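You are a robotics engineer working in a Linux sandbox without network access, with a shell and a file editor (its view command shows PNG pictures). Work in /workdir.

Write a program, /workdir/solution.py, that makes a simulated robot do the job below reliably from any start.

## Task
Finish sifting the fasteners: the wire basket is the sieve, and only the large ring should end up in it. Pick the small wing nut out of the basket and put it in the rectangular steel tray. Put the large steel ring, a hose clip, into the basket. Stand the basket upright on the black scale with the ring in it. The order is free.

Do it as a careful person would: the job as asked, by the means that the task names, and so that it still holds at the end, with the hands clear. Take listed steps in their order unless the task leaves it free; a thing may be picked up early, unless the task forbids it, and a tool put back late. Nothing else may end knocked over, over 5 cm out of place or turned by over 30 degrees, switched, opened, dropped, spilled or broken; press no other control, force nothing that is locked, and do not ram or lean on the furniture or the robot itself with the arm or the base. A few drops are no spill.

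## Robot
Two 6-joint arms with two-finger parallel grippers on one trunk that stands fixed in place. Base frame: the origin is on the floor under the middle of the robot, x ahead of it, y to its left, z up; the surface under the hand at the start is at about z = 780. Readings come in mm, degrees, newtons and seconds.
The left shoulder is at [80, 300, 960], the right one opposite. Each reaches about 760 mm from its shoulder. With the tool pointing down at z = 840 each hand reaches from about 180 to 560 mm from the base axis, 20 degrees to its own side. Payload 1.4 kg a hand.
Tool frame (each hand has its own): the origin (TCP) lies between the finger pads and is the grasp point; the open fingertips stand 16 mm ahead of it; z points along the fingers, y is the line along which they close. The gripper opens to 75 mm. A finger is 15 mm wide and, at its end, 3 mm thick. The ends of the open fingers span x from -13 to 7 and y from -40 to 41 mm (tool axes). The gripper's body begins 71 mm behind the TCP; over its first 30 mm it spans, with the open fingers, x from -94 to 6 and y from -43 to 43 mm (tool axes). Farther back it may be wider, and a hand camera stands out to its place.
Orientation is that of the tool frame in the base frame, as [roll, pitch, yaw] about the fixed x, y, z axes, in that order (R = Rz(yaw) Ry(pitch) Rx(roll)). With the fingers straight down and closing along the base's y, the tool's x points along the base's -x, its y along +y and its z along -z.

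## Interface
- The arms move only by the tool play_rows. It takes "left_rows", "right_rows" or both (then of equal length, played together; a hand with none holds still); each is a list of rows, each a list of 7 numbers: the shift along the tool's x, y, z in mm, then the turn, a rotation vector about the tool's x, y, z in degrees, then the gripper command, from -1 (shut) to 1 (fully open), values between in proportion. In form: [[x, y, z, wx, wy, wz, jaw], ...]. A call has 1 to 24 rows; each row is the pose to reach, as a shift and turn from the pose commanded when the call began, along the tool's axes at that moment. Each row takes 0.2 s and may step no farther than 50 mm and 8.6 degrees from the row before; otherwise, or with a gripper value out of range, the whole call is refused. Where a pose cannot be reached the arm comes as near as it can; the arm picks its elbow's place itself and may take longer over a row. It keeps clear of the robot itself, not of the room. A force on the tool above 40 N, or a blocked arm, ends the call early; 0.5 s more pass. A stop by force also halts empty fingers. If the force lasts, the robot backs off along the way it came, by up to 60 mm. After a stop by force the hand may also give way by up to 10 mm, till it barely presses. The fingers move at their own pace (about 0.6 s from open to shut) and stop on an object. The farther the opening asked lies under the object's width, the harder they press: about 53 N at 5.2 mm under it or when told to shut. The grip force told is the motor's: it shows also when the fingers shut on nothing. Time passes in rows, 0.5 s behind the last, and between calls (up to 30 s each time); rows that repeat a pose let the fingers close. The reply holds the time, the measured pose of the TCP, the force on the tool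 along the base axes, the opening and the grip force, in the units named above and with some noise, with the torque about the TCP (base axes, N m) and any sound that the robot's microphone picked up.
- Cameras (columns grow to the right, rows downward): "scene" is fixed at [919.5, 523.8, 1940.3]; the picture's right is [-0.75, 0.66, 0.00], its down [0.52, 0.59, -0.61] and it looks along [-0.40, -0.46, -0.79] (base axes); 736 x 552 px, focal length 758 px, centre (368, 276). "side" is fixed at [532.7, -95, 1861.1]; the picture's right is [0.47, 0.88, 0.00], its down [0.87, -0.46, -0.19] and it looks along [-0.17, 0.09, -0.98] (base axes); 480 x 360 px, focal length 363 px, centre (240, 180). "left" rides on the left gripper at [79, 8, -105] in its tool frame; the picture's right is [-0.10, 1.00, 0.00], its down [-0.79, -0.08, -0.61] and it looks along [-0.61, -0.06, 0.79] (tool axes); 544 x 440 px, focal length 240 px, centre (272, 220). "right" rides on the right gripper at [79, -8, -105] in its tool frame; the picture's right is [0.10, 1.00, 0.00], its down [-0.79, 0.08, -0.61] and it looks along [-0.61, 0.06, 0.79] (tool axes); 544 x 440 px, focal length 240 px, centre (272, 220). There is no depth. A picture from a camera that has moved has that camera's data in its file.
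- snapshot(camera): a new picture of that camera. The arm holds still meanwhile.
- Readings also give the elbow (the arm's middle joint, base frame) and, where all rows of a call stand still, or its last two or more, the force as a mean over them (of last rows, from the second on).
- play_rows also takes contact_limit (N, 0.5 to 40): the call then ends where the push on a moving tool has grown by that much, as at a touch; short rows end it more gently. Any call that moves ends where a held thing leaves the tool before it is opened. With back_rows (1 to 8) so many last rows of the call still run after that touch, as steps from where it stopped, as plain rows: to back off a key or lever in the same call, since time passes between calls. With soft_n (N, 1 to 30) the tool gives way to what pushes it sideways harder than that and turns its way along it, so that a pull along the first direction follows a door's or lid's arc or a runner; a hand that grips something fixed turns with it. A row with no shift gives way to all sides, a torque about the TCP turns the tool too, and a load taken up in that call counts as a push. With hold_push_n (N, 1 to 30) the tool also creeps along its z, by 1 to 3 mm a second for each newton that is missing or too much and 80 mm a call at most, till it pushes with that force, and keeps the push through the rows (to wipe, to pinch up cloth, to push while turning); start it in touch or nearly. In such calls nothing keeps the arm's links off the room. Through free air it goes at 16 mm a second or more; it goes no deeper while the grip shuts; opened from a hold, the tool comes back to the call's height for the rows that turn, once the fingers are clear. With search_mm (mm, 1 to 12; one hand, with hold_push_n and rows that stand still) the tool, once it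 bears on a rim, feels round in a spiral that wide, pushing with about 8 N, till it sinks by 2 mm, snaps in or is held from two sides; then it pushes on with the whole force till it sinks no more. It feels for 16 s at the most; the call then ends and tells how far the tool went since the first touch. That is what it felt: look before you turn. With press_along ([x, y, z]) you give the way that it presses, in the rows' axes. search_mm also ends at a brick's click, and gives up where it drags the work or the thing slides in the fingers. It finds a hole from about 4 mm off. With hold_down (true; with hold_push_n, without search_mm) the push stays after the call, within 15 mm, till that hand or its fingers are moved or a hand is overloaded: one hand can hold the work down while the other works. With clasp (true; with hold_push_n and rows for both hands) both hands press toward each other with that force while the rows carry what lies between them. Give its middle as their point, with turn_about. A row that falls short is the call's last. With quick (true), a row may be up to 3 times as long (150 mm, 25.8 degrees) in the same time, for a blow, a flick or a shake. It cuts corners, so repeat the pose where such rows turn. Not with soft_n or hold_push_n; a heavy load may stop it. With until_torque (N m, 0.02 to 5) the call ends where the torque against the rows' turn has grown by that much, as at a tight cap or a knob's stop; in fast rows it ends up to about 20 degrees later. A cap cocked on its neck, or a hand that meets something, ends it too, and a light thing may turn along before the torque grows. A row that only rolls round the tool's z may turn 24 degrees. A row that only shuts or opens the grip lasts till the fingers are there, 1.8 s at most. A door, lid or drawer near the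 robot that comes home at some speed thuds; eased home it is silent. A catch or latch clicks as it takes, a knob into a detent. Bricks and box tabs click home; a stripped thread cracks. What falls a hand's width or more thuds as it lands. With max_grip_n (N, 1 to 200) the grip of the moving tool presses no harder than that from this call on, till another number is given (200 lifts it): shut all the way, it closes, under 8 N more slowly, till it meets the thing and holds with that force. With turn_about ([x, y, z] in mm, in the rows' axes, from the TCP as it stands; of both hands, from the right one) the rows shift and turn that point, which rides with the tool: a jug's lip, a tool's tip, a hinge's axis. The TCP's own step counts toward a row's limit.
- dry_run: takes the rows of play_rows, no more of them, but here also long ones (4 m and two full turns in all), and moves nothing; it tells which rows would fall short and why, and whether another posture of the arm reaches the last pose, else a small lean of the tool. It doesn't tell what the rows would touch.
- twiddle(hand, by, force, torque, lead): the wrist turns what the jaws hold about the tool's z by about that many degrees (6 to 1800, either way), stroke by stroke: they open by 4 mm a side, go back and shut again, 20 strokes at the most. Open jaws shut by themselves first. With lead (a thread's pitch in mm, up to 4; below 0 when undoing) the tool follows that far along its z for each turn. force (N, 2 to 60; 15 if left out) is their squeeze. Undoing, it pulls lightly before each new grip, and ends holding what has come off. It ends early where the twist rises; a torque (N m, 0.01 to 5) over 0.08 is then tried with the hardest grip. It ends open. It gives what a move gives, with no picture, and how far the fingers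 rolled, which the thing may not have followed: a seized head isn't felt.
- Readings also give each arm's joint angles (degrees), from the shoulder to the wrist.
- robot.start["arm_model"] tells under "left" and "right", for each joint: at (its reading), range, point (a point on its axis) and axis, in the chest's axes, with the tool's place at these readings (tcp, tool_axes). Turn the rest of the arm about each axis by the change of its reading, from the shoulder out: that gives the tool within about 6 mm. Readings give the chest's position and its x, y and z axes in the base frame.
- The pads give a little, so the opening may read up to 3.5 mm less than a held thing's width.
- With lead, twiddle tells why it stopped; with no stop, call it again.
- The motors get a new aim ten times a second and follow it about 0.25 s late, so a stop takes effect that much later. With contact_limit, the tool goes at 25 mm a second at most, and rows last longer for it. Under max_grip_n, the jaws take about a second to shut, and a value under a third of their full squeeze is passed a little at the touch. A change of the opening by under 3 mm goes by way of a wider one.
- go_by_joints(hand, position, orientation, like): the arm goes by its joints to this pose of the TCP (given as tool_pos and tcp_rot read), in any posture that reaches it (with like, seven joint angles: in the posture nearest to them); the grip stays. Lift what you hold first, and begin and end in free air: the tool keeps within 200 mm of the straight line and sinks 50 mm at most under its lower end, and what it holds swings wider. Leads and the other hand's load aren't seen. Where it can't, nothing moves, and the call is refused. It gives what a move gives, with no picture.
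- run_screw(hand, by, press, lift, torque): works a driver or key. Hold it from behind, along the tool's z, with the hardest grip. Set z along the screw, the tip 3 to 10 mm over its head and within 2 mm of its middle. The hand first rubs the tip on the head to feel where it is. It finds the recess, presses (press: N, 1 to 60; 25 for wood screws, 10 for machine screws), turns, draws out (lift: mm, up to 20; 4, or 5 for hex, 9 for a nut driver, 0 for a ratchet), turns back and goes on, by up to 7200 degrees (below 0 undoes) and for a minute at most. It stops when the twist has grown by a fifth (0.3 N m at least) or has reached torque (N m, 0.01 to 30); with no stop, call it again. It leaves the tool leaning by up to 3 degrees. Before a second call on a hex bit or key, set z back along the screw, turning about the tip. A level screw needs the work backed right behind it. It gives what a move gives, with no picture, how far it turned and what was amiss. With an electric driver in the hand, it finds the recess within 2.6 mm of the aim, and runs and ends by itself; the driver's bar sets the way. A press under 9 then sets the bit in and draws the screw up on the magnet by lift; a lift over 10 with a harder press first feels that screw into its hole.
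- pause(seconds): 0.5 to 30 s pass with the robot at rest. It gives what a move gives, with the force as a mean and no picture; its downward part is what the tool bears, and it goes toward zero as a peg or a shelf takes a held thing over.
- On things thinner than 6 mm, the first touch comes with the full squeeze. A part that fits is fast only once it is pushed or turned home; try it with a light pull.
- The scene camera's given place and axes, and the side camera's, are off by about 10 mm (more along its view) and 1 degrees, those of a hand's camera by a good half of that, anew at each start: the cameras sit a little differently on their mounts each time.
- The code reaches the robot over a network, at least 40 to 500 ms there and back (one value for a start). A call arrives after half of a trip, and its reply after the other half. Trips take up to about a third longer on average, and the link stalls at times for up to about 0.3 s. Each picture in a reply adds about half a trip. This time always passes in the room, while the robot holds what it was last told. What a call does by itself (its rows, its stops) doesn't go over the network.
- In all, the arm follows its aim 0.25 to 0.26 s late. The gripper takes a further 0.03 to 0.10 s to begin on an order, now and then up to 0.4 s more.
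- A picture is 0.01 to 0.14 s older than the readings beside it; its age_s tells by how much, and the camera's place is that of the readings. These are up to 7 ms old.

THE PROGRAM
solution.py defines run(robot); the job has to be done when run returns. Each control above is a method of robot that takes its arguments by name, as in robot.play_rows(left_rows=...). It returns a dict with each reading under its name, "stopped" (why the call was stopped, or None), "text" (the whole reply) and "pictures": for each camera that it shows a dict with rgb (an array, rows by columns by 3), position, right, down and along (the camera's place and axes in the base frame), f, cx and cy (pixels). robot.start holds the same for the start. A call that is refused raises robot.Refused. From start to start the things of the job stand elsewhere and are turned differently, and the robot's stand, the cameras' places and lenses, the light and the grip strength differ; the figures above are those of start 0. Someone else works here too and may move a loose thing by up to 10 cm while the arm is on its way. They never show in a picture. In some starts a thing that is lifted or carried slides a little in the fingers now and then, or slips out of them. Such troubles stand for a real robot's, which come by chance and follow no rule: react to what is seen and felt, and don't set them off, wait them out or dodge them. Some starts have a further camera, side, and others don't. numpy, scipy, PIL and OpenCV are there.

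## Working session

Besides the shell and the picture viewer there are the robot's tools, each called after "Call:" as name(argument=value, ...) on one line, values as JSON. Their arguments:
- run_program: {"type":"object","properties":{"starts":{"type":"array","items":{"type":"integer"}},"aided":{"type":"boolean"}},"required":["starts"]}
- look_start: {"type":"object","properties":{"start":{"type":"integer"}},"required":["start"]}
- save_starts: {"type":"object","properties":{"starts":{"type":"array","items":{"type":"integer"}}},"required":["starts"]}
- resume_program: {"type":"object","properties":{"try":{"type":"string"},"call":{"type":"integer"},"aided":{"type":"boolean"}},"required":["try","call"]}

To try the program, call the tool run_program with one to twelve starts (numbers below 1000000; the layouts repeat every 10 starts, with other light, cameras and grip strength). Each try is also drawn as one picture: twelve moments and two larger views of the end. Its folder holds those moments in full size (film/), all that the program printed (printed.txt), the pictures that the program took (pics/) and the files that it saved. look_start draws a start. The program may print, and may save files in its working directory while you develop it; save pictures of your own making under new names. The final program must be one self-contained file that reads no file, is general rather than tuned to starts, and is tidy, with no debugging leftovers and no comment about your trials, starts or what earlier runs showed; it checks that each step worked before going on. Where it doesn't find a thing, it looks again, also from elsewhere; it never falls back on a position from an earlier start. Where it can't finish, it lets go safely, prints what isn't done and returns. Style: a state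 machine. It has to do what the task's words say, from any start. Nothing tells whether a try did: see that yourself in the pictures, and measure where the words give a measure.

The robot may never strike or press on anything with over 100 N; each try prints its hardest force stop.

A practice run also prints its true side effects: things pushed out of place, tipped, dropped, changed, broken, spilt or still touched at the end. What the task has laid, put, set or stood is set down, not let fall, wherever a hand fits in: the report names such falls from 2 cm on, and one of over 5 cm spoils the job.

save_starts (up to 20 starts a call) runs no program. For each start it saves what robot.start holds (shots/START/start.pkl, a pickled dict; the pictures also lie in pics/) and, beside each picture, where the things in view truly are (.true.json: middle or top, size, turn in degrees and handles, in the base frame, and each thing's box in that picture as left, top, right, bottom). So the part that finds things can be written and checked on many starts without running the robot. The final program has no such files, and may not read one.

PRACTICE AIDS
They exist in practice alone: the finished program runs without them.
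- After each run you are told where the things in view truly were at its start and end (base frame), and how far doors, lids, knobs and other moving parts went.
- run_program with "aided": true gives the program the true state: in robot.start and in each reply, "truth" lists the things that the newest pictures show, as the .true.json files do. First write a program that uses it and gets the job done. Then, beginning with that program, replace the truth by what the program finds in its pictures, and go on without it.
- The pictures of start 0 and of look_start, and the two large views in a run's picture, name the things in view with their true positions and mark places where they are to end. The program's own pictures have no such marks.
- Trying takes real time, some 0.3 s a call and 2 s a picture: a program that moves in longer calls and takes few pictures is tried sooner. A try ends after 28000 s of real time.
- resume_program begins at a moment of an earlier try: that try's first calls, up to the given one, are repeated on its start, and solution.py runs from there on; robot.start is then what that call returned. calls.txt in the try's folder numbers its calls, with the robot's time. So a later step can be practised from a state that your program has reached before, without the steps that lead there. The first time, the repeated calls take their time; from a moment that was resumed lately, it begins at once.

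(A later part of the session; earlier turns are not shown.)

```bash
cd /workdir && cat src/10_geometry.py src/20_shapes.py src/30_view.py
```

```text
import functools
import itertools
from collections import Counter, namedtuple

import cv2
import numpy as np
from numpy.lib.stride_tricks import sliding_window_view
from scipy import ndimage
from scipy.spatial.transform import Rotation

# ---------------------------------------------------------------- geometry
# Lengths are in mm and angles in degrees; a pose is a 4 x 4 matrix.

BENCH = 780.0
WORK_AREA = ((140, -560), (700, 500))
UP = np.array([0.0, 0.0, 1.0])
inv = np.linalg.inv
norm = np.linalg.norm


def rot(axes, angles):
    return Rotation.from_euler(axes, angles, degrees=True).as_matrix()


def turn(vector):
    return Rotation.from_rotvec(vector, degrees=True).as_matrix()


def turn_of(pose):
    return Rotation.from_matrix(pose[:3, :3]).as_rotvec(degrees=True)


def frame(axes=None, origin=(0, 0, 0)):
    pose = np.eye(4)
    if axes is not None:
        pose[:3, :3] = axes
    pose[:3, 3] = origin
    return pose


def apply(pose, points):
    return np.asarray(points, float) @ pose[:3, :3].T + pose[:3, 3]


def shifted(pose, by):
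    return frame(pose[:3, :3], pose[:3, 3] + by)


def raised(pose, by):
    return shifted(pose, by * UP)


def yaw_of(pose):
    return np.degrees(np.arctan2(pose[1, 0], pose[0, 0]))


def tilt_of(pose):
    return np.degrees(np.arccos(np.clip(pose[2, 2], -1, 1)))


def levelled(pose):
    return frame(rot("z", yaw_of(pose)), pose[:3, 3])


def facing_like(pose, other):
    """Of the two poses of a thing with like ends, the one that is turned like the other."""
    return pose if pose[:3, 0] @ other[:3, 0] >= 0 else pose @ frame(rot("z", 180))


def gap(a, b):
    return norm(a[:3, 3] - b[:3, 3])


def angle_between(a, b):
    return norm(turn_of(inv(a) @ b))


def between(a, b, share):
    step = inv(a) @ b
    return a @ frame(turn(share * turn_of(step)), share * step[:3, 3])


def unit(vectors):
    return vectors / np.maximum(norm(vectors, axis=-1, keepdims=True), 1e-9)


# ---------------------------------------------------------------- shapes
# A shape is a set of points on the lines by which a thing is recognised:
# bright wires, edges that are bright on their left, and edges of any kind.

WIRE, BRIGHT_EDGE, EDGE = range(3)
Shape = namedtuple("Shape", "points tangents kinds width period")


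def line(corners, spacing, kind):
    corners = np.array(corners, float)
    rows = []
    for a, b in zip(corners, corners[1:]):
        count = max(1, round(norm(b - a) / spacing))
        for share in (np.arange(count) + 0.5) / count:
            rows.append([*(a + share * (b - a)), *unit(b - a), kind])
    return rows


def outline(centre, half_x, half_y, radius, spacing, kind):
    """A level rectangle with rounded corners, anticlockwise."""
    corners = []
    pieces = max(1, round(1.57 * radius / spacing))
    for k, (sx, sy) in enumerate(((1, 1), (-1, 1), (-1, -1), (1, -1))):
        for angle in (k + np.linspace(0, 1, pieces + 1 if radius else 1)) * np.pi / 2:
            corner = (sx * (half_x - radius) + radius * np.cos(angle),
                      sy * (half_y - radius) + radius * np.sin(angle), 0)
            if not corners or norm(np.subtract(corner, corners[-1])) > 0.01:
                corners.append(corner)
    if norm(np.subtract(corners[0], corners[-1])) > 0.01:
        corners.append(corners[0])
    return line(np.add(corners, centre), spacing, kind)


def shape(rows, width, period):
    rows = np.array(rows)
    return Shape(rows[:, :3], rows[:, 3:6], rows[:, 6].astype(int), width, period)


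BASKET_HALF = np.array([68.3, 48.2])
BASKET_FLOOR, BASKET_RIM, HANDLE_TOP = 8.0, 47.1, 61.8
HANDLE_HALF = np.array([86.5, 30.1])
WIRE_PITCH = 13.65
TRAY_HALF, TRAY_FLOOR, TRAY_RIM = np.array([105.0, 80.0]), 1.5, 22.0
SCALE_HALF, SCALE_TOP = np.array([85.0, 110.0]), 18.0
PAN_CENTRE = np.array([0.0, 18.0, SCALE_TOP])
DISPLAY_CENTRE, DISPLAY_HALF = (0, -86, SCALE_TOP), np.array([31.0, 12.5])
RING_RADIUS, RING_TOP = 20.5, 10.5


def basket_lines():
    (a, b), (u, v) = BASKET_HALF, HANDLE_HALF
    rows = outline((0, 0, BASKET_RIM), a, b, 0, 5, WIRE)
    for s in (-1, 1):
        handle = [(s * (a + 2), -v), (s * u, -v), (s * u, v), (s * (a + 2), v)]
        rows += line([(x, y, HANDLE_TOP) for x, y in handle], 4, WIRE)
        rows += line([(-54.6, s * v, 2.9), (54.6, s * v, 2.9)], WIRE_PITCH, WIRE)
    for x in np.arange(-5, 6) * WIRE_PITCH:
        rows += line([(x, -44, 6.8), (x, 44, 6.8)], 11, WIRE)
    return rows


def inside_out(rows):
    return [[x, y, z, -dx, -dy, -dz, kind] for x, y, z, dx, dy, dz, kind in rows]


def tray_lines():
    top = (0, 0, TRAY_RIM)
    return (outline(top, *TRAY_HALF, 18, 6, BRIGHT_EDGE)
            + inside_out(outline(top, *(TRAY_HALF - 5), 13, 9, BRIGHT_EDGE)))


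def scale_lines():
    body = outline((0, 0, SCALE_TOP), *SCALE_HALF, 22, 10, EDGE)
    display = outline(DISPLAY_CENTRE, *DISPLAY_HALF, 0, 3, BRIGHT_EDGE)
    logo = line([(-20, 88, SCALE_TOP), (20, 88, SCALE_TOP)], 4, BRIGHT_EDGE)
    logo += line([(20, 94, SCALE_TOP), (-20, 94, SCALE_TOP)], 4, BRIGHT_EDGE)
    return body + display + logo


SHAPES = {
    "basket": shape(basket_lines(), 3.0, 180),
    "tray": shape(tray_lines(), 2.0, 180),
    "scale": shape(scale_lines(), 2.0, 360),
    "ring": shape(outline((0, 0, RING_TOP), *[RING_RADIUS] * 3, 3, WIRE), 1.2, 0),
}

# A finger's outline as its own hand's camera sees it; y counts from its pad.
FINGER_BACK = np.array([(6.9, 1.7, 15), (7.3, 4.3, -0.5), (7.3, 6.7, -13.2), (7.4, 13.3, -29.3),
                        (7.4, 19.9, -45.2)])
FINGER_SLOPE = np.array([(-4, -0.3, 15.9), (-18.3, 0.2, 2.6), (-29.2, -0.1, -16), (-42.5, 0.1, -34.8)])


def on_finger(points, opening, sign):
    return (points + (0, opening / 2, 0)) * (1, sign, 1)


def finger_shape(opening):
    edges = (FINGER_BACK, FINGER_SLOPE) if opening > 35 else (FINGER_BACK,)
    return shape([row for sign in (-1, 1) for edge in edges
                  for row in line(on_finger(edge, opening, sign), 2.5, EDGE)], 1.5, 0)


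# ---------------------------------------------------------------- pictures

Sighting = namedtuple("Sighting", "pose score")
NOTHING = Sighting(None, 0.0)


def camera_pose(picture):
    axes = np.transpose([picture["right"], picture["down"], picture["along"]])
    return frame(Rotation.from_matrix(axes).as_matrix(), picture["position"])


class View:
    """One picture and the pose of the camera that took it."""

    def __init__(self, picture, pose=None):
        self.rgb = np.asarray(picture["rgb"], np.float32)
        self.log = np.log(self.rgb.mean(2) + 12)
        self.clear = np.ones(self.log.shape, np.float32)
        self.pose = camera_pose(picture) if pose is None else pose
        self.focal = picture["f"]
        self.centre = np.array([picture["cx"], picture["cy"]]) - 0.5
        self.filtered = {}

    def slopes(self, sigma):
        sigma = round(sigma / 0.4) * 0.4
        if sigma not in self.filtered:
            self.filtered[sigma] = derivatives(self.log, sigma)
        return self.filtered[sigma]

    def project(self, points):
        seen = apply(inv(self.pose), points)
        return seen[..., :2] / np.maximum(seen[..., 2:], 1) * self.focal + self.centre

    def pixels_per_mm(self, point):
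        return self.focal / max(apply(inv(self.pose), point)[2], 50)

    @staticmethod
    def sample(image, pixels, border=cv2.BORDER_REPLICATE):
        pixels = np.clip(pixels, -9, 9999).astype(np.float32)
        return cv2.remap(image, pixels[..., 0], pixels[..., 1], cv2.INTER_LINEAR,
                         borderMode=border)

    def shows(self, pixels):
        return self.sample(self.clear, pixels, cv2.BORDER_CONSTANT) > 0.99

    def plan(self, plane, xs, ys):
        """Where the points of a grid in a plane lie in the picture."""
        x, y = np.meshgrid(xs, ys, indexing="ij")
        return self.project(apply(plane, np.stack([x, y, 0 * x], -1)))


def trace(view, form, pose):
    """A shape's pixels, its lines' directions there, and the blur that suits their width."""
    points = apply(pose, form.points)
    pixels = view.project(points)
    along = unit(view.project(points + form.tangents @ pose[:3, :3].T) - pixels)
    return pixels, along, max(0.8, form.width * view.pixels_per_mm(points.mean(0)) / 3)


def profiles(view, form, pose, reach):
    """How much the picture looks like each of a shape's lines, across that line."""
    pixels, along, sigma = trace(view, form, pose)
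    across = along[:, ::-1] * (1, -1)
    step, pad = 0.25, int(14 * sigma)
    offsets = np.arange(-round(reach / step) - pad, round(reach / step) + pad + 1) * step
    spots = pixels[:, None] + offsets[:, None] * across[:, None]
    level = sum(view.sample(view.log, spots + k * along[:, None]) for k in (-1.2, 0, 1.2)) / 3
    level -= level.mean(1, keepdims=True)
    slope, bend = (ndimage.gaussian_filter1d(level, sigma / step, 1, order) * (sigma / step) ** order
                   for order in (1, 2))
    response = np.choose(form.kinds[:, None], [-bend / 0.07, slope / 0.07, abs(slope) / 0.05])
    keep = slice(pad, -pad)
    return pixels, across, offsets[keep], response[:, keep] * view.shows(spots[:, keep])


def derivatives(image, sigma):
    """First and second derivatives along the two axes of an array."""
    image = image - cv2.GaussianBlur(image, (0, 0), 12)
    return [ndimage.gaussian_filter(image, sigma, order) * sigma ** sum(order)
            for order in ((1, 0), (0, 1), (2, 0), (1, 1), (0, 2))]


def line_strength(slopes, c, s, kind):
    """From 0 to 1, how clearly a line of this kind runs in the direction (c, s)."""
    dx, dy, xx, xy, yy = slopes
    if kind == WIRE:
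        across = -(s * s * xx - 2 * s * c * xy + c * c * yy)
        along = 2 * abs(c * c * xx + 2 * s * c * xy + s * s * yy)
        along = along + 1.5 * abs(s * c * (yy - xx) + (c * c - s * s) * xy)
    else:
        across, along = c * dy - s * dx, 2 * abs(c * dx + s * dy)
    excess = ((abs(across) if kind == EDGE else across) - along).clip(0)
    return excess / (excess + (0.015 if kind == EDGE else 0.03))


def strengths(view, form, pose, shifts=((0, 0, 0),)):
    """Each point's line strength, and whether it is in view, for some shifts of a pose."""
    pixels, along, sigma = trace(view, form, pose)
    pixels = view.project(apply(pose, form.points)[:, None] + shifts)
    slopes = [view.sample(image, pixels) for image in view.slopes(sigma)]
    choices = [line_strength(slopes, along[:, 1:], along[:, :1], kind) for kind in range(3)]
    return np.choose(form.kinds[:, None], choices), view.shows(pixels)


def likeness(view, form, pose):
    """From 0 to 1, how well the picture shows a shape at this pose."""
    strength, shown = strengths(view, form, pose)
    return strength[shown].sum() / max(shown.sum(), 0.7 * len(shown))


def refine(pairs, pose, spread, reaches=(5, 4, 3, 2, 2, 1.5)):
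    """Pull a pose onto the lines in (view, shape) pairs.

    spread is how far it may be off: three shifts and three turns in its own axes.
    """
    def moved(x):
        return pose @ frame(turn(x[3:] * spread[3:]), x[:3] * spread[:3])

    spread, x = np.array(spread, float), np.zeros(6)
    for reach in reaches:
        now, nudged = moved(x), [moved(x + 0.01 * e) for e in np.eye(6)]
        rows, errors, trust = [], [], []
        for view, form in pairs:
            pixels, across, offsets, response = profiles(view, form, now, reach)
            peaks = response * (response >= ndimage.maximum_filter1d(response, 3, 1))
            peaks[:, [0, -1]] = 0
            best = (np.sqrt(peaks.clip(0)) * np.exp(-0.4 * (offsets / reach) ** 2)).argmax(1)
            rows.append(np.transpose([((view.project(apply(p, form.points)) - pixels) * across).sum(1)
                                      for p in nudged]) / 0.01)
            errors.append(offsets[best])
            trust.append(np.clip(peaks[np.arange(len(best)), best], 0, 1) ** 2)
        rows, errors, trust = map(np.concatenate, (rows, errors, trust))
        change = np.zeros(6)
        for tolerance in reach * np.array([1, 0.5, 0.33, 0.33]):
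            weighted = rows.T * trust / (1 + ((errors - rows @ change) / tolerance) ** 2)
            change = np.linalg.solve(weighted @ rows + 0.4 * np.eye(6), weighted @ errors - 0.4 * x)
        x += change
    return Sighting(moved(x), np.mean([likeness(view, form, moved(x)) for view, form in pairs]))


def line_maps(view, plane, xs, ys, kind, bins):
    """For each direction, where a plane shows lines of one kind, on a grid half as fine."""
    pixels = view.plan(plane, xs, ys)
    level = view.sample(cv2.GaussianBlur(view.log, (0, 0), 0.6), pixels)
    shown = ndimage.binary_erosion(view.shows(pixels), iterations=2)
    slopes = derivatives(level, 1.1)
    maps = (line_strength(slopes, float(np.cos(angle)), float(np.sin(angle)), kind) * shown
            for angle in np.arange(bins) * 2 * np.pi / bins)
    return [cv2.dilate(strength, np.ones((3, 3)))[::2, ::2].copy() for strength in maps]


def search(view, form, area, height=BENCH, count=6):
    """The likeliest poses of a shape that stands level at this height within an area."""
    cell, bins = 3.0, 24
    low, high = np.array(area, float)
    pad = int(norm(form.points[:, :2], axis=1).max() / cell) + 2
    size = ((high - low) / cell).astype(int) + 1
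    xs, ys = (low[k] + np.arange(-2 * pad, 2 * (size[k] + pad)) * cell / 2 for k in (0, 1))
    layers = list(zip(form.points[:, 2].round(), form.kinds))
    maps = {(z, kind): line_maps(view, frame(origin=(0, 0, height + z)), xs, ys, kind, bins)
            for z, kind in set(layers)}
    yaws = np.arange(0, max(form.period, 1), 4)
    headings = np.degrees(np.arctan2(form.tangents[:, 1], form.tangents[:, 0]))
    scores = np.zeros((len(yaws), *size), np.float32)
    for yaw, score in zip(yaws, scores):
        cells = (form.points @ rot("z", yaw).T / cell).round().astype(int) + pad
        ways = ((headings + yaw) * bins / 360).round().astype(int) % bins
        for (i, j, _), way, layer in zip(cells, ways, layers):
            score += maps[layer][way][i:i + size[0], j:j + size[1]]
    poses = []
    for _ in range(count):
        k, i, j = np.unravel_index(scores.argmax(), scores.shape)
        poses.append(frame(rot("z", yaws[k]), (low[0] + i * cell, low[1] + j * cell, height)))
        scores[np.arange(k - 2, k + 3) % len(yaws), max(i - 3, 0):i + 4, max(j - 3, 0):j + 4] = 0
    return poses


def best_of(sightings):
    return max(sightings, key=lambda sighting: sighting.score, default=NOTHING)


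def around(pose, reach):
    return pose[:2, 3] - reach, pose[:2, 3] + reach
```

```bash
cd /workdir && cat src/40_find.py src/45_nut.py src/50_arm.py
```

```text
# ---------------------------------------------------------------- finding things

FOUND = {"basket": 0.45, "tray": 0.5, "scale": 0.38, "ring": 0.45, "nut": 0.3}
# Poses in which the basket's wires look much the same, so that a fit may get stuck there.
LOOKALIKES = [frame()] + [hop for s in (-1, 1) for hop in (
    frame(origin=(s * WIRE_PITCH, 0, 0)), frame(rot("x", 4 * s)), frame(rot("y", 4 * s)))]


def mask_gripper(view, tool, opening):
    parts = [[(-45, -70, -62), (-45, 70, -62), (-45, 70, -125), (-45, -70, -125)],
             [(8, -22 - opening / 2, -60), (8, 42 - opening / 2, -60),
              (8, 42 - opening / 2, -95), (8, -22 - opening / 2, -95)]]
    for sign in (-1, 1):
        edge = np.vstack([[(-70, 0, -75)], FINGER_SLOPE[::-1], [(7, 0, 16.5)], FINGER_BACK,
                          [(8, 25, -56), (8, 25, -90)]])
        parts.append(on_finger(edge, opening, sign))
    for part in parts:
        cv2.fillPoly(view.clear, [view.project(apply(tool, part)).round().astype(np.int32)], 0)
    view.clear = cv2.erode(view.clear, np.ones((5, 5)))


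def find_fingers(pictures, mount):
    """Where the open fingers truly are, in the tool frame that the camera's mount implies."""
    form = finger_shape(FULLY_OPEN)
    views = [View(picture, mount) for picture in pictures]
    shifts = np.array(list(itertools.product(np.arange(-21, 22, 1.5), repeat=3)))
    scores = np.concatenate([
        sum(strengths(view, form._replace(width=2.2), frame(), part)[0].mean(0) for view in views)
        for part in np.array_split(shifts, 8)])
    return best_of(refine([(view, form) for view in views], frame(origin=shifts[k]),
                          (5, 5, 5, 0.5, 0.5, 0.5), (3, 2, 1.5, 1.5))
                   for k in np.argsort(-scores)[:4])


def grounded(view, pose, height):
    """The pose, slid along the line of sight to a known height."""
    ray = (pose - view.pose)[:3, 3]
    return shifted(pose, ray * (height - pose[2, 3]) / ray[2])


def display_is_lit(view, scale):
    """Whether the place of the scale's display is evenly bright, and brighter than its border."""
    inside = np.array(list(itertools.product(range(-28, 29, 4), range(-10, 11, 4), (0,))))
    border = np.array(outline((0, 0, 0), *(DISPLAY_HALF + 4), 0, 4, EDGE))[:, :3]
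    inside, border = (view.sample(view.log, view.project(apply(scale, points + DISPLAY_CENTRE))[None])
                      for points in (inside, border))
    return np.median(inside) > max(np.percentile(inside, 85) - 0.15, np.percentile(border, 35) + 0.2)


def attempt(view, name, guess, spread, reaches=(5, 4, 3, 2, 2, 1.5)):
    sighting = refine([(view, SHAPES[name])], guess, spread, reaches)
    return NOTHING if name == "scale" and not display_is_lit(view, sighting.pose) else sighting


def fit(view, name, guesses, lean):
    """The best fit of a thing from some guesses, which may be tilted by about lean."""
    spread = (8, 8, 2 * lean, lean, lean, 4)
    best = best_of(attempt(view, name, guess, spread, reaches) for guess in guesses
                   for reaches in ((3, 2, 2, 1.5), (7, 5, 4, 3, 2, 1.5)))
    while name == "basket" and best.score:
        other = best_of(attempt(view, name, best.pose @ hop, spread) for hop in LOOKALIKES)
        if other.score < best.score + 0.01:
            break
        best = other
    return best


# ---------------------------------------------------------------- the wing nut
# It may lie any way up and mirrors its surroundings, so it is recognised by the run of its
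# edges alone. Its frame lies in the middle of the hub, with x along the wings.

NUT_SPAN, NUT_TILE = 23, 22


def circle(radius, z):
    angles = np.linspace(0, 2 * np.pi, 20, endpoint=False)
    return np.transpose([radius * np.cos(angles), radius * np.sin(angles), z + 0 * angles])


HUB_TOP, HUB_BASE = circle(6.3, 4.3), circle(7.8, -4.3)
HUB = np.vstack([HUB_TOP, HUB_BASE])
WINGS = [np.array([(s * x, y, z) for y in (-1.5, 1.5) for x, z in
                   ((7.5, -4.3), (14, 1), (18.5, 7), (19, 10), (17, 12.3), (14, 12.3), (6.3, 4.3))])
         for s in (-1, 1)]


def basket_wires():
    (a, b), (u, v) = BASKET_HALF, HANDLE_HALF
    wires = [[(a, b, BASKET_RIM), (-a, b, BASKET_RIM), (-a, -b, BASKET_RIM)],
             [(a, -b, 18.5), (a, b, 18.5)], [(u, -v, HANDLE_TOP), (u, v, HANDLE_TOP)]]
    wires += [[(0, y, 2.9), (a, y, 2.9), (a, y, HANDLE_TOP), (u, y, HANDLE_TOP)] for y in (-v, v)]
    wires += [[(x, 0, 6.8), (x, 47, 6.8), (x, 47, BASKET_RIM)] for x in np.arange(-5, 6) * WIRE_PITCH]
    return [np.multiply(wire, (s, s, 1)) for wire in wires for s in (-1, 1)]


def edge_field(image, knee):
    """Edges as complex numbers: twice their angle, and a size that levels off at 1."""
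    slope = sum(part * ndimage.gaussian_filter(image, 0.7, order)
                for part, order in ((1, (1, 0)), (1j, (0, 1))))
    return slope ** 2 / (abs(slope) ** 2 + knee ** 2)


def nut_edges(axes):
    """The edges of a nut with these axes, seen from along z, on a millimetre grid."""
    far, near = sorted(WINGS, key=lambda wing: wing.mean(0) @ axes[2])
    face = HUB_TOP if axes[2, 2] > 0 else HUB_BASE
    parts = [(far, 1), (HUB, 2), (face, 3), (circle(3.3, face[0, 2]), 4), (near, 1)]
    if abs(axes[2, 2]) > abs(axes[2, 0]):
        parts.sort(key=lambda part: (part[1] == 1) * axes[2, 2])
    size, fine = 2 * NUT_SPAN + 1, 3
    image = np.zeros((size * fine, size * fine), np.uint8)
    for points, label in parts:
        pixels = ((points @ axes.T)[:, 1::-1] + size / 2) * fine - 0.5
        cv2.fillConvexPoly(image, cv2.convexHull(pixels.round().astype(np.int32)), label)
    field = sum(edge_field((image == label).reshape(size, fine, size, fine).mean((1, 3)), 1)
                for label in range(5))
    return field / np.sqrt(72 * abs(field).sum())


@functools.cache
def nut_templates():
    turns = rot("ZXZ", [(heading, tilt, spin) for tilt in range(0, 181, 18) for heading in range(0, 360, 12)
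                        for spin in np.arange(0, 180, 180 / max(1, round(10 * np.sin(np.radians(tilt)))))])
    return turns, np.complex64([nut_edges(axes).ravel() for axes in turns]).view(np.float32)


def loose_edges(view, plane, span, basket):
    """The edges on a millimetre grid in a plane, without those of the basket's wires."""
    grid = np.arange(-span, span + 1)
    pixels = view.plan(plane, grid, grid)
    field = edge_field(view.sample(view.log, pixels), 0.04) * view.shows(pixels)
    eye = (inv(plane) @ view.pose)[:3, 3]
    for wire in basket_wires():
        rays = apply(inv(plane) @ basket, wire) - eye
        corners = eye[:2] + rays[:, :2] * eye[2] / np.maximum(-rays[:, 2:], 20) + span
        for a, b in zip(corners, corners[1:]):
            ends = np.int32([a[::-1] * 8, b[::-1] * 8])
            near = cv2.polylines(np.zeros(field.shape, np.uint8), [ends], False, 1, 7, shift=3) > 0
            part = field[near]
            field[near] = part * ((part * complex(*unit(b - a)).conjugate() ** 2).real > -0.7 * abs(part))
    return field


def match_nut(view, spot, basket):
    """The best match of the nut within a tile around a spot; upright counts in its favour."""
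    z = unit(view.pose[:3, 3] - spot)
    x = unit(np.cross((0, 1, 0), z))
    plane = frame(np.transpose([x, np.cross(z, x), z]), spot)
    field = loose_edges(view, plane, NUT_TILE + NUT_SPAN, basket)
    field = np.complex64(field - ndimage.gaussian_filter(field, 5))
    size, shifts = 2 * NUT_SPAN + 1, 2 * NUT_TILE + 1
    windows = np.lib.stride_tricks.sliding_window_view(field, (size, size)).reshape(-1, size ** 2)
    turns, templates = nut_templates()
    scores = templates @ windows.view(np.float32).T
    upright = turns[:, :, 2] @ plane[2, :3] > 0.975
    best = (scores.max(1) * (1 + 0.15 * upright)).argmax()
    i, j = divmod(scores[best].argmax(), shifts)
    pose = plane @ frame(turns[best], (i - NUT_TILE, j - NUT_TILE, 0))
    return Sighting(levelled(pose) if upright[best] else pose, scores[best].max())


# ---------------------------------------------------------------- arms

SIGN = {"left": 1, "right": -1}
UPPER_ARM, FOREARM, ELBOW_KINK, WRIST = 264.0, 252.25, 13.77, 74.1
WRIST_TO_TCP = np.array([44.1, 0, 166.2])
FULLY_OPEN = 75.0
TRAVEL_HEIGHT = BENCH + 125


class Setback(Exception):
    """A step did not work; the state machine looks again and retries."""


def shoulder(side):
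    return np.array([60.0, 300 * SIGN[side], 960])


def nominal_mount(side):
    s = SIGN[side]
    return camera_pose({"right": (-0.0975 * s, 0.9952, 0), "down": (-0.787, -0.0771 * s, -0.6122),
                        "along": (-0.6093, -0.0596 * s, 0.7907), "position": (79, 7.8 * s, -104.7)})


def pointing_down(yaw, pitch=0, roll=0):
    """Tool axes; with pitch the fingers point away from the hand's camera."""
    return rot("ZYX", (yaw, 180 - pitch, roll))


def wrist_angles(azimuth, axes):
    m = rot("z", -azimuth) @ axes
    return np.degrees([np.arctan2(m[0, 2], m[2, 2]) % (2 * np.pi),
                       np.arcsin(np.clip(-m[1, 2], -1, 1)), np.arctan2(m[1, 0], m[1, 1])])


def joints_of(side, pose):
    """Azimuth, shoulder, elbow, and the hand's pitch, side tilt and roll."""
    wrist = apply(pose, -WRIST_TO_TCP) - shoulder(side)
    azimuth = np.degrees(np.arctan2(wrist[1], wrist[0]))
    pitch, tilt, roll = wrist_angles(azimuth, pose[:3, :3])
    out = norm(wrist[:2]) - 20 - WRIST * np.sin(np.radians(pitch))
    up = wrist[2] - WRIST * np.cos(np.radians(pitch))
    cosine = (out ** 2 + up ** 2 - UPPER_ARM ** 2 - FOREARM ** 2) / (2 * UPPER_ARM * FOREARM)
    bend = np.arccos(np.clip(cosine, -1, 1))
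    lean = np.arctan2(out, up) - np.arctan2(FOREARM * np.sin(bend), UPPER_ARM + FOREARM * np.cos(bend))
    return np.array([azimuth, np.degrees(lean), np.degrees(bend) + ELBOW_KINK, pitch, tilt, roll])


def hand_axes(joints):
    return rot("z", joints[0]) @ rot("YXZ", joints[3:])


class Arm:
    """One arm. Poses are true ones: the readings, corrected by what its camera has seen."""

    def __init__(self, robot, side):
        self.robot, self.side = robot, side
        self.note(robot.start)
        self.command = self.reading
        self.jaw = FULLY_OPEN
        self.wrist_error = np.zeros(6)
        self.height_error = 0.0
        self.mount = nominal_mount(side)
        self.calibrated = False
        self.parked = False

    def note(self, reply):
        self.reading = frame(rot("xyz", reply[f"{self.side}_tcp_rot"]), reply[f"{self.side}_tool_pos"])
        self.opening = reply[f"{self.side}_opening"]
        self.upward_force = reply[f"{self.side}_force"][2]

    def corrected(self, pose, sign=1):
        axes = hand_axes(joints_of(self.side, pose) + sign * self.wrist_error)
        return frame(axes, pose[:3, 3] + sign * self.height_error * UP)

    def as_read(self, pose):
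        guess = self.corrected(pose, -1)
        return guess @ inv(self.corrected(guess)) @ pose

    @property
    def pose(self):
        return self.corrected(self.reading)

    def learn(self, seen, known):
        """Correct the readings, given a thing's seen pose and its known axes and height."""
        joints, tool = joints_of(self.side, self.reading), self.pose
        fix = known[:3, :3] @ seen[:3, :3].T
        self.wrist_error[3:] = wrist_angles(joints[0], fix @ tool[:3, :3]) - joints[3:]
        self.height_error += known[2, 3] - tool[2, 3] - fix[2] @ (seen - tool)[:3, 3]

    def slack(self, pose):
        """Degrees left to the nearest joint limit at this pose."""
        _, lean, elbow, pitch, tilt, roll = joints_of(self.side, self.corrected(pose, -1))
        return min(elbow - 24, 165 - elbow, 88 - abs(pitch - lean - elbow), 88 - abs(tilt),
                   118 - abs(roll))

    def within_reach(self, pose):
        """The pose, leaning outward if the arm needs that."""
        axis = unit(np.cross(pose[:3, 3] - shoulder(self.side), UP))
        for lean in range(0, 50, 2):
            leaning = frame(turn(lean * axis) @ pose[:3, :3], pose[:3, 3])
            if self.slack(leaning) > 1:
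                return leaning
        return pose

    def play(self, commands):
        """Run through commanded poses; a stop on the way is a setback."""
        while commands:
            part, commands = commands[:16], commands[16:]
            steps = [inv(self.command) @ pose for pose in part]
            rows = [[*map(float, (*step[:3, 3], *turn_of(step), 2 * self.jaw / FULLY_OPEN - 1))]
                    for step in steps]
            reply = self.robot.play_rows(**{f"{self.side}_rows": rows})
            self.note(reply)
            if reply["stopped"] or self.lag(part[-1]) > 60:
                self.command = self.reading
                raise Setback(f"the {self.side} arm stopped: {reply['stopped'] or 'it fell short'}")
            self.command = part[-1]

    def lag(self, command):
        return gap(command, self.reading) + 2 * angle_between(command, self.reading)

    def path(self, here, goals, step):
        """Commands along straight lines through some poses, with the wrist turning evenly."""
        commands = [self.as_read(here)]
        for goal in goals:
            a, b = joints_of(self.side, here), joints_of(self.side, goal)
            count = int(max(gap(here, goal) / step, abs(b - a)[[0, 3, 4, 5]].max() / 6)) + 1
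            for share in np.arange(1, count + 1) / count:
                origin = here[:3, 3] + share * (goal - here)[:3, 3]
                pose = self.as_read(self.within_reach(frame(hand_axes(a + share * (b - a)), origin)))
                pieces = int(angle_between(commands[-1], pose) / 7) + 1
                commands += [between(commands[-1], pose, (k + 1) / pieces) for k in range(pieces)]
            here = goal
        return commands[1:]

    def travel(self, goal):
        """With an empty hand, go up to a safe height, across, and down to the goal."""
        self.parked = False
        here = self.corrected(self.command)
        over = [raised(pose, TRAVEL_HEIGHT - pose[2, 3]) for pose in (here, goal)
                if pose[2, 3] < TRAVEL_HEIGHT]
        self.play(self.path(here, [*over, goal, goal], 35))

    def park(self):
        if not self.parked:
            self.travel(frame(pointing_down(0), (240, 400 * SIGN[self.side], 1010)))
            self.parked = True

    def nudge(self, goal, step=8):
        """Go straight to the goal in short legs, each corrected by the sag found after the last."""
        here = frame(self.corrected(self.command)[:3, :3], self.pose[:3, 3])
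        wanted = self.path(here, [goal], step)
        for leg in np.array_split(wanted, (len(wanted) + 3) // 4):
            self.play([shifted(pose, (self.command - self.reading)[:3, 3]) for pose in leg])

    def glide(self, goal, step=18):
        for _ in range(3):
            self.nudge(goal, step)
            if self.pose[2, 3] > goal[2, 3] - 4 and gap(self.pose, goal) < 12:
                break

    def rise_to(self, height, step=13):
        if self.pose[2, 3] < height - 4:
            self.glide(frame(self.corrected(self.command)[:3, :3], (*self.pose[:2, 3], height)), step)

    def lower(self, goal, within=1.0):
        """Sink in short steps to the goal, or till something bears the hand; the height left."""
        free = np.inf
        for step in range(20):
            error = (goal - self.pose)[:3, 3]
            if -error[2] < within or self.upward_force > free + 4:
                break
            if step:
                free = min(free + 0.2, self.upward_force)
            sink = np.clip(within - 0.6 * error[2], 1.5, 18)
            self.nudge(frame(goal[:3, :3], self.pose[:3, 3] + (*0.8 * error[:2], -sink)))
        return self.pose[2, 3] - goal[2, 3]

    def set_jaw(self, opening):
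        self.jaw = float(np.clip(opening, 0, FULLY_OPEN))
        self.play([self.command] * 3)

    def view(self):
        """A picture from this hand, with the gripper masked out."""
        picture = self.robot.snapshot(camera=self.side)["pictures"][self.side]
        if not self.calibrated:
            first = self.robot.start["pictures"].get(self.side, picture)
            fingers = find_fingers([first, picture], nominal_mount(self.side))
            self.mount = inv(fingers.pose) @ nominal_mount(self.side)
        self.reading = camera_pose(picture) @ inv(nominal_mount(self.side))
        view = View(picture, self.pose @ self.mount)
        mask_gripper(view, self.pose, self.opening)
        return view
```

```bash
cd /workdir && cat src/60_plan.py src/65_world.py src/70_jobs.py
```

```text
# ---------------------------------------------------------------- planning

PAD = np.array([1.0, 0.0, 11.0])
Box = namedtuple("Box", "pose centre half")
ROBOT_BODY = [Box(frame(), (0, 0, 850), (195, 440, 50)), Box(frame(), (-20, 0, 1200), (70, 70, 350))]


def walls(pose, half, thickness, height):
    (a, b), t, h = half, thickness / 2, height / 2
    return [box for s in (-1, 1) for box in (Box(pose, (s * a, 0, h), (t, b + t, h)),
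                                             Box(pose, (0, s * b, h), (a + t, t, h)))]


def boxes_of(name, pose):
    if name == "basket":
        return (walls(pose, BASKET_HALF, 3.5, BASKET_RIM + 2)
                + [Box(pose, (s * 77.5, 0, 56), (11, 32, 8)) for s in (-1, 1)])
    if name == "tray":
        return walls(pose, TRAY_HALF - 4, 8, TRAY_RIM) + walls(pose, TRAY_HALF - 10, 6, 12)
    if name == "scale":
        return [Box(pose, (0, 0, 4), (*SCALE_HALF, 4)), Box(pose, (55, -86, 16), (12, 12, 8)),
                *walls(pose, SCALE_HALF - 1, 2, SCALE_TOP)]
    return []


@functools.cache
def hand_points(opening):
    """Points on the fingers, the gripper's body and the camera, in the tool frame."""
    points = []
    for z in np.arange(16, -63, -4):
        back = np.interp(-z, (-16, 31, 50, 62), (-4, -50, -88, -94))
        thickness = np.interp(-z, (-16, 13, 47, 62), (2.5, 7, 22, 24))
        for x in np.linspace(back, 7, 2 + int((7 - back) / 12)):
            points += [(x, s * (opening / 2 + y), z) for s in (-1, 1) for y in (0, thickness)]
    points += itertools.product((-94, -60, -25, 7), (-45, -15, 15, 45), (-66, -100))
    points += itertools.product((60, 100), (-28, 28), (-88, -130))
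    return np.array(points, float)


def clearance(points, boxes):
    least = np.inf
    for box in boxes:
        beyond = abs(apply(inv(box.pose), points) - box.centre) - box.half
        least = min(least, (norm(beyond.clip(0), axis=1) + beyond.max(1).clip(None, 0)).min())
    return least


Option = namedtuple("Option", "cost pose opening")


def choose(arm, options, boxes, hover, room=8):
    """The cheapest option that is in reach and free, also on the way down from hover above it."""
    best = Option(np.inf, None, None)
    for option in sorted(options, key=lambda option: option.cost):
        if option.cost >= best.cost:
            break
        slack = arm.slack(option.pose)
        if slack < 4 or (slack := min(slack, arm.slack(raised(option.pose, hover)))) < 4:
            continue
        points = apply(option.pose, hand_points(option.opening))
        free = clearance(np.vstack([points + z * UP for z in (0, 15, 30, 45)]), boxes)
        cost = option.cost + 1.5 * max(0, 14 - slack) + 5 * max(0, room - free)
        if free > 0.5 and cost < best.cost:
            best = option._replace(cost=cost)
    return best


@functools.cache
def posture(pitch, roll, opening):
    """The hand with its pads over the origin and its lowest fingertip at that height."""
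    axes = pointing_down(0, pitch, roll)
    tips = np.array(list(itertools.product((-4, 7), (-opening / 2, opening / 2), (16,))))
    return frame(axes, (*(-axes @ PAD)[:2], -(tips @ axes[2]).min()))


def postures(opening, like):
    """All postures with their costs: best with level fingertips and leaning like a given pose."""
    for pitch, roll in itertools.product(range(-10, 41, 5), (0, -3, 3, -6, 6, -12, 12, -20, 20)):
        pose = posture(pitch, roll, opening)
        uneven = opening * abs(pose[2, 1])
        yield 30 * norm(pose[2, :3] - like[2, :3]) + 0.5 * abs(roll) + 0.8 * uneven ** 2, pose


def viewpoint(arm, spot, distance, yaw=0):
    """A pose from which the hand's camera looks down on a spot, clear of the fingers."""
    in_view = apply(arm.mount, distance * unit(np.array([0, -0.38, 1])))
    options = []
    for swing, pitch, roll in itertools.product((0, -20, 20, -45, 45, -70, 70), range(-10, 60, 6),
                                                (0, -10, 10, -20, 20)):
        axes = pointing_down(yaw + swing, pitch, roll)
        pose = frame(axes, spot - axes @ in_view)
        pose = raised(pose, max(0, BENCH + 110 - pose[2, 3]))
        options.append(Option(np.hypot(pitch + 10, roll) + 0.3 * abs(swing), pose, FULLY_OPEN))
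    return choose(arm, options, ROBOT_BODY, 0, 20).pose


# ---------------------------------------------------------------- what lies where

SURFACES = (("basket", BASKET_HALF, BASKET_FLOOR), ("tray", TRAY_HALF - 4, TRAY_FLOOR),
            ("scale", SCALE_HALF, SCALE_TOP))


class World(dict):
    """The poses of the things, each as it was last seen."""

    def over(self, name, half, pose):
        return name in self and (abs((inv(self[name]) @ pose)[:2, 3]) < half).all()

    def floor_under(self, pose):
        """The thing that a part lies in or on, if any, and the height of its surface."""
        for name, half, level in SURFACES:
            if self.over(name, half, pose):
                return name, apply(self[name], (*(inv(self[name]) @ pose)[:2, 3], level))[2]
        return None, BENCH

    def boxes(self):
        return ROBOT_BODY + [box for name, pose in self.items() for box in boxes_of(name, pose)]

    def ring_sighting(self, view, guess):
        """The ring near a guess, with its x axis toward the screw."""
        pose, score = fit(view, "ring", [guess], 4)
        for _ in range(2):
            pose = grounded(view, pose, self.floor_under(pose)[1])
        pose = frame(origin=pose[:3, 3])
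        edges = abs(loose_edges(view, raised(pose, 7), 35, self["basket"]))
        screw = np.array(list(itertools.product(range(25, 31), range(-12, 13, 2), (0,))))
        heading = max(range(0, 360, 5), key=lambda heading: ndimage.map_coordinates(
            edges, (screw @ rot("z", heading).T + 35).T[:2], order=1).sum())
        return Sighting(pose @ frame(rot("z", heading)), score)

    def nut_sighting(self, view, spot):
        pose, score = match_nut(view, spot, self["basket"])
        for _ in range(2):
            holder, floor = self.floor_under(pose)
            hub, wings = (-(points @ pose[2, :3]).min() for points in (HUB, np.vstack(WINGS)))
            pose = grounded(view, pose, floor + max(hub, wings - BASKET_FLOOR * (holder == "basket")))
        on_ring = "ring" in self and gap(pose, self["ring"] @ frame(origin=(22, 0, 5))) < 20
        on_print = holder == "scale" and not -65 < (inv(self["scale"]) @ pose)[1, 3] < 75
        on_rim = any(self.over(name, half + outer, pose) and not self.over(name, half - 12, pose)
                     for name, half, outer in (("tray", TRAY_HALF, 0), ("scale", SCALE_HALF, 3)))
        return NOTHING if on_ring or on_print or on_rim else Sighting(pose, score)

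    def sighting(self, view, name, spot, reach):
        """The best sighting of a thing within reach of a spot."""
        if name == "nut":
            steps = 2 * NUT_TILE * np.arange(-(reach // 40), reach // 40 + 1)
            tiles = spot + sorted(itertools.product(steps, steps, (0,)), key=norm)
            best = NOTHING
            for tile in tiles[view.shows(view.project(tiles)[None])[0]]:
                if best.score < 0.42:
                    best = best_of([best, self.nut_sighting(view, tile)])
            return best
        area = spot[:2] - reach, spot[:2] + reach
        if name == "ring":
            guesses = search(view, SHAPES[name], area, self.floor_under(frame(origin=spot))[1], 12)
            return best_of(self.ring_sighting(view, guess) for guess in guesses)
        if name == "basket":
            best = fit(view, name, [self[name]] if name in self else [], 4)
            for height in (BENCH, BENCH + SCALE_TOP):
                if best.score < 0.6:
                    best = best_of([best, fit(view, name, search(view, SHAPES[name], area, height), 4)])
            return best
        pose, score = fit(view, name, search(view, SHAPES[name], area) + [self.get(name, frame())], 0.3)
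        return Sighting(levelled(grounded(view, pose, BENCH)), score) if score else NOTHING

    def update_from(self, view, name, spot=None, reach=130):
        """Look for a thing in a view, by default near its last place; True if it is seen."""
        if spot is None:
            if name not in self:
                return False
            spot = self[name][:3, 3]
        pose, score = self.sighting(view, name, spot, reach)
        if score >= FOUND[name]:
            self.move(name, pose)
        return score >= FOUND[name]

    def move(self, name, pose):
        """Note a thing's new pose; the parts that lie in it go along."""
        if name in ("basket", "tray") and name in self:
            pose = facing_like(pose, self[name])
            for part in ("nut", "ring"):
                if part in self and self.floor_under(self[part])[0] == name:
                    self[part] = pose @ inv(self[name]) @ self[part]
        self[name] = pose

    def guesses(self, pictures, name):
        """Rough poses of a thing from the fixed cameras, the likeliest first."""
        sightings = []
        for view in map(View, pictures):
            for guess in search(view, SHAPES[name], WORK_AREA, count=20 if name == "ring" else 6):
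                pose, score = attempt(view, name, guess, (10, 10, 8, 1, 1, 5))
                if score:
                    pose = levelled(grounded(view, pose, BENCH))
                    taken = self.floor_under(pose)[0] not in (None, name)
                    sightings.append(Sighting(pose, score - 0.3 * taken))
        poses = []
        for pose, score in sorted(sightings, key=lambda sighting: -sighting.score):
            if score > 0.25 and all(gap(pose, other) > 100 for other in poses):
                poses.append(pose)
        return poses[:3]


# ---------------------------------------------------------------- the three transfers

class PartJob:
    """Take a small part and lay it on the floor of its target."""

    hover, first_lift, carry_hover = 80, 22, 76

    def grip(self, arm, world):
        place = self.place(arm, world, posture(10, 0, 0), None)
        if place.pose is None:
            return place
        part = world[self.thing]
        spot = (*part[:2, 3], world.floor_under(part)[1] + 1)
        options = []
        for opening in self.openings:
            leans = list(postures(opening, place.pose))
            for (swing, price), end in itertools.product(self.swings.items(), (0, 180)):
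                base = frame(rot("z", yaw_of(part) + swing + end), spot)
                price += self.openings[0] - opening + 0.03 * angle_between(base @ leans[0][1], arm.pose)
                options += [Option(place.cost + price + cost, base @ pose, opening) for cost, pose in leans]
        return choose(arm, options, world.boxes(), self.hover)

    def place(self, arm, world, taken, held):
        options, leans = [], list(postures(self.release, taken))
        for (x, y), yaw in itertools.product(self.spots, range(0, 360, 15)):
            base = frame(rot("z", yaw), apply(world[self.target], (x, y, self.floor)))
            price = 0.3 * np.hypot(x, y) + 0.05 * angle_between(base @ leans[0][1], arm.pose)
            options += [Option(price + cost, base @ pose, self.release) for cost, pose in leans]
        return choose(arm, options, world.boxes(), self.hover)

    def done(self, world):
        return world.floor_under(world[self.thing])[0] == self.target


class NutJob(PartJob):
    thing, target, aim = "nut", "tray", "the wing nut in the tray"
    swings = {swing: 0.6 * abs(swing) for swing in (0, -15, 15, -30, 30, -45, 45)}
    openings, widths, release = (34, 27, 21), (1.5, 22), 32
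    spots, floor = list(itertools.product((0, -40, 40), (0, -25, 25))), TRAY_FLOOR
    leeway = 30


class RingJob(PartJob):
    thing, target, aim = "ring", "basket", "the ring in the basket"
    swings = {0: 0, -12: 3, 12: 3, -24: 9, 24: 9, -35: 20, 35: 20, 90: 35}
    openings, widths, release = (64, 56), (33, 54), 58
    spots, floor = [(k * WIRE_PITCH, 0) for k in range(-2, 3)], BASKET_FLOOR
    leeway = 10


class BasketJob:
    """Take the basket by the middle of a long wall and stand it on the scale's pan."""

    thing, target, aim = "basket", "scale", "the basket upright on the scale"
    hover, first_lift, carry_hover = 60, 42, 24
    widths, release, leeway = (1, 9), 30, 10

    def grip(self, arm, world):
        options = []
        for wall, end, pitch in itertools.product((-47.6, 47.6), (0, 180), range(0, 41, 5)):
            hold = frame(rot("z", end), (0, wall, BASKET_RIM - 26)) @ posture(pitch, 0, self.release)
            pose = world["basket"] @ hold
            cost = 0.5 * abs(pitch - 20) + self.place(arm, world, pose, inv(hold)).cost
            options.append(Option(cost + 0.02 * norm(pose[:3, 3] - shoulder(arm.side)), pose, self.release))
        return choose(arm, options, world.boxes(), self.hover)

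    def place(self, arm, world, taken, held):
        options = []
        for yaw in range(0, 360, 15):
            pose = levelled(world["scale"]) @ frame(rot("z", yaw), PAN_CENTRE) @ inv(held)
            askew = abs((yaw + 45) % 90 - 45)
            options.append(Option(0.6 * askew + 0.3 * angle_between(pose, taken), pose, self.release))
        return choose(arm, options, ROBOT_BODY, self.first_lift)

    def done(self, world):
        basket = inv(world["scale"]) @ world["basket"]
        return tilt_of(basket) < 5 and (abs(basket[:3, 3] - PAN_CENTRE) < (18, 18, 9)).all()
```

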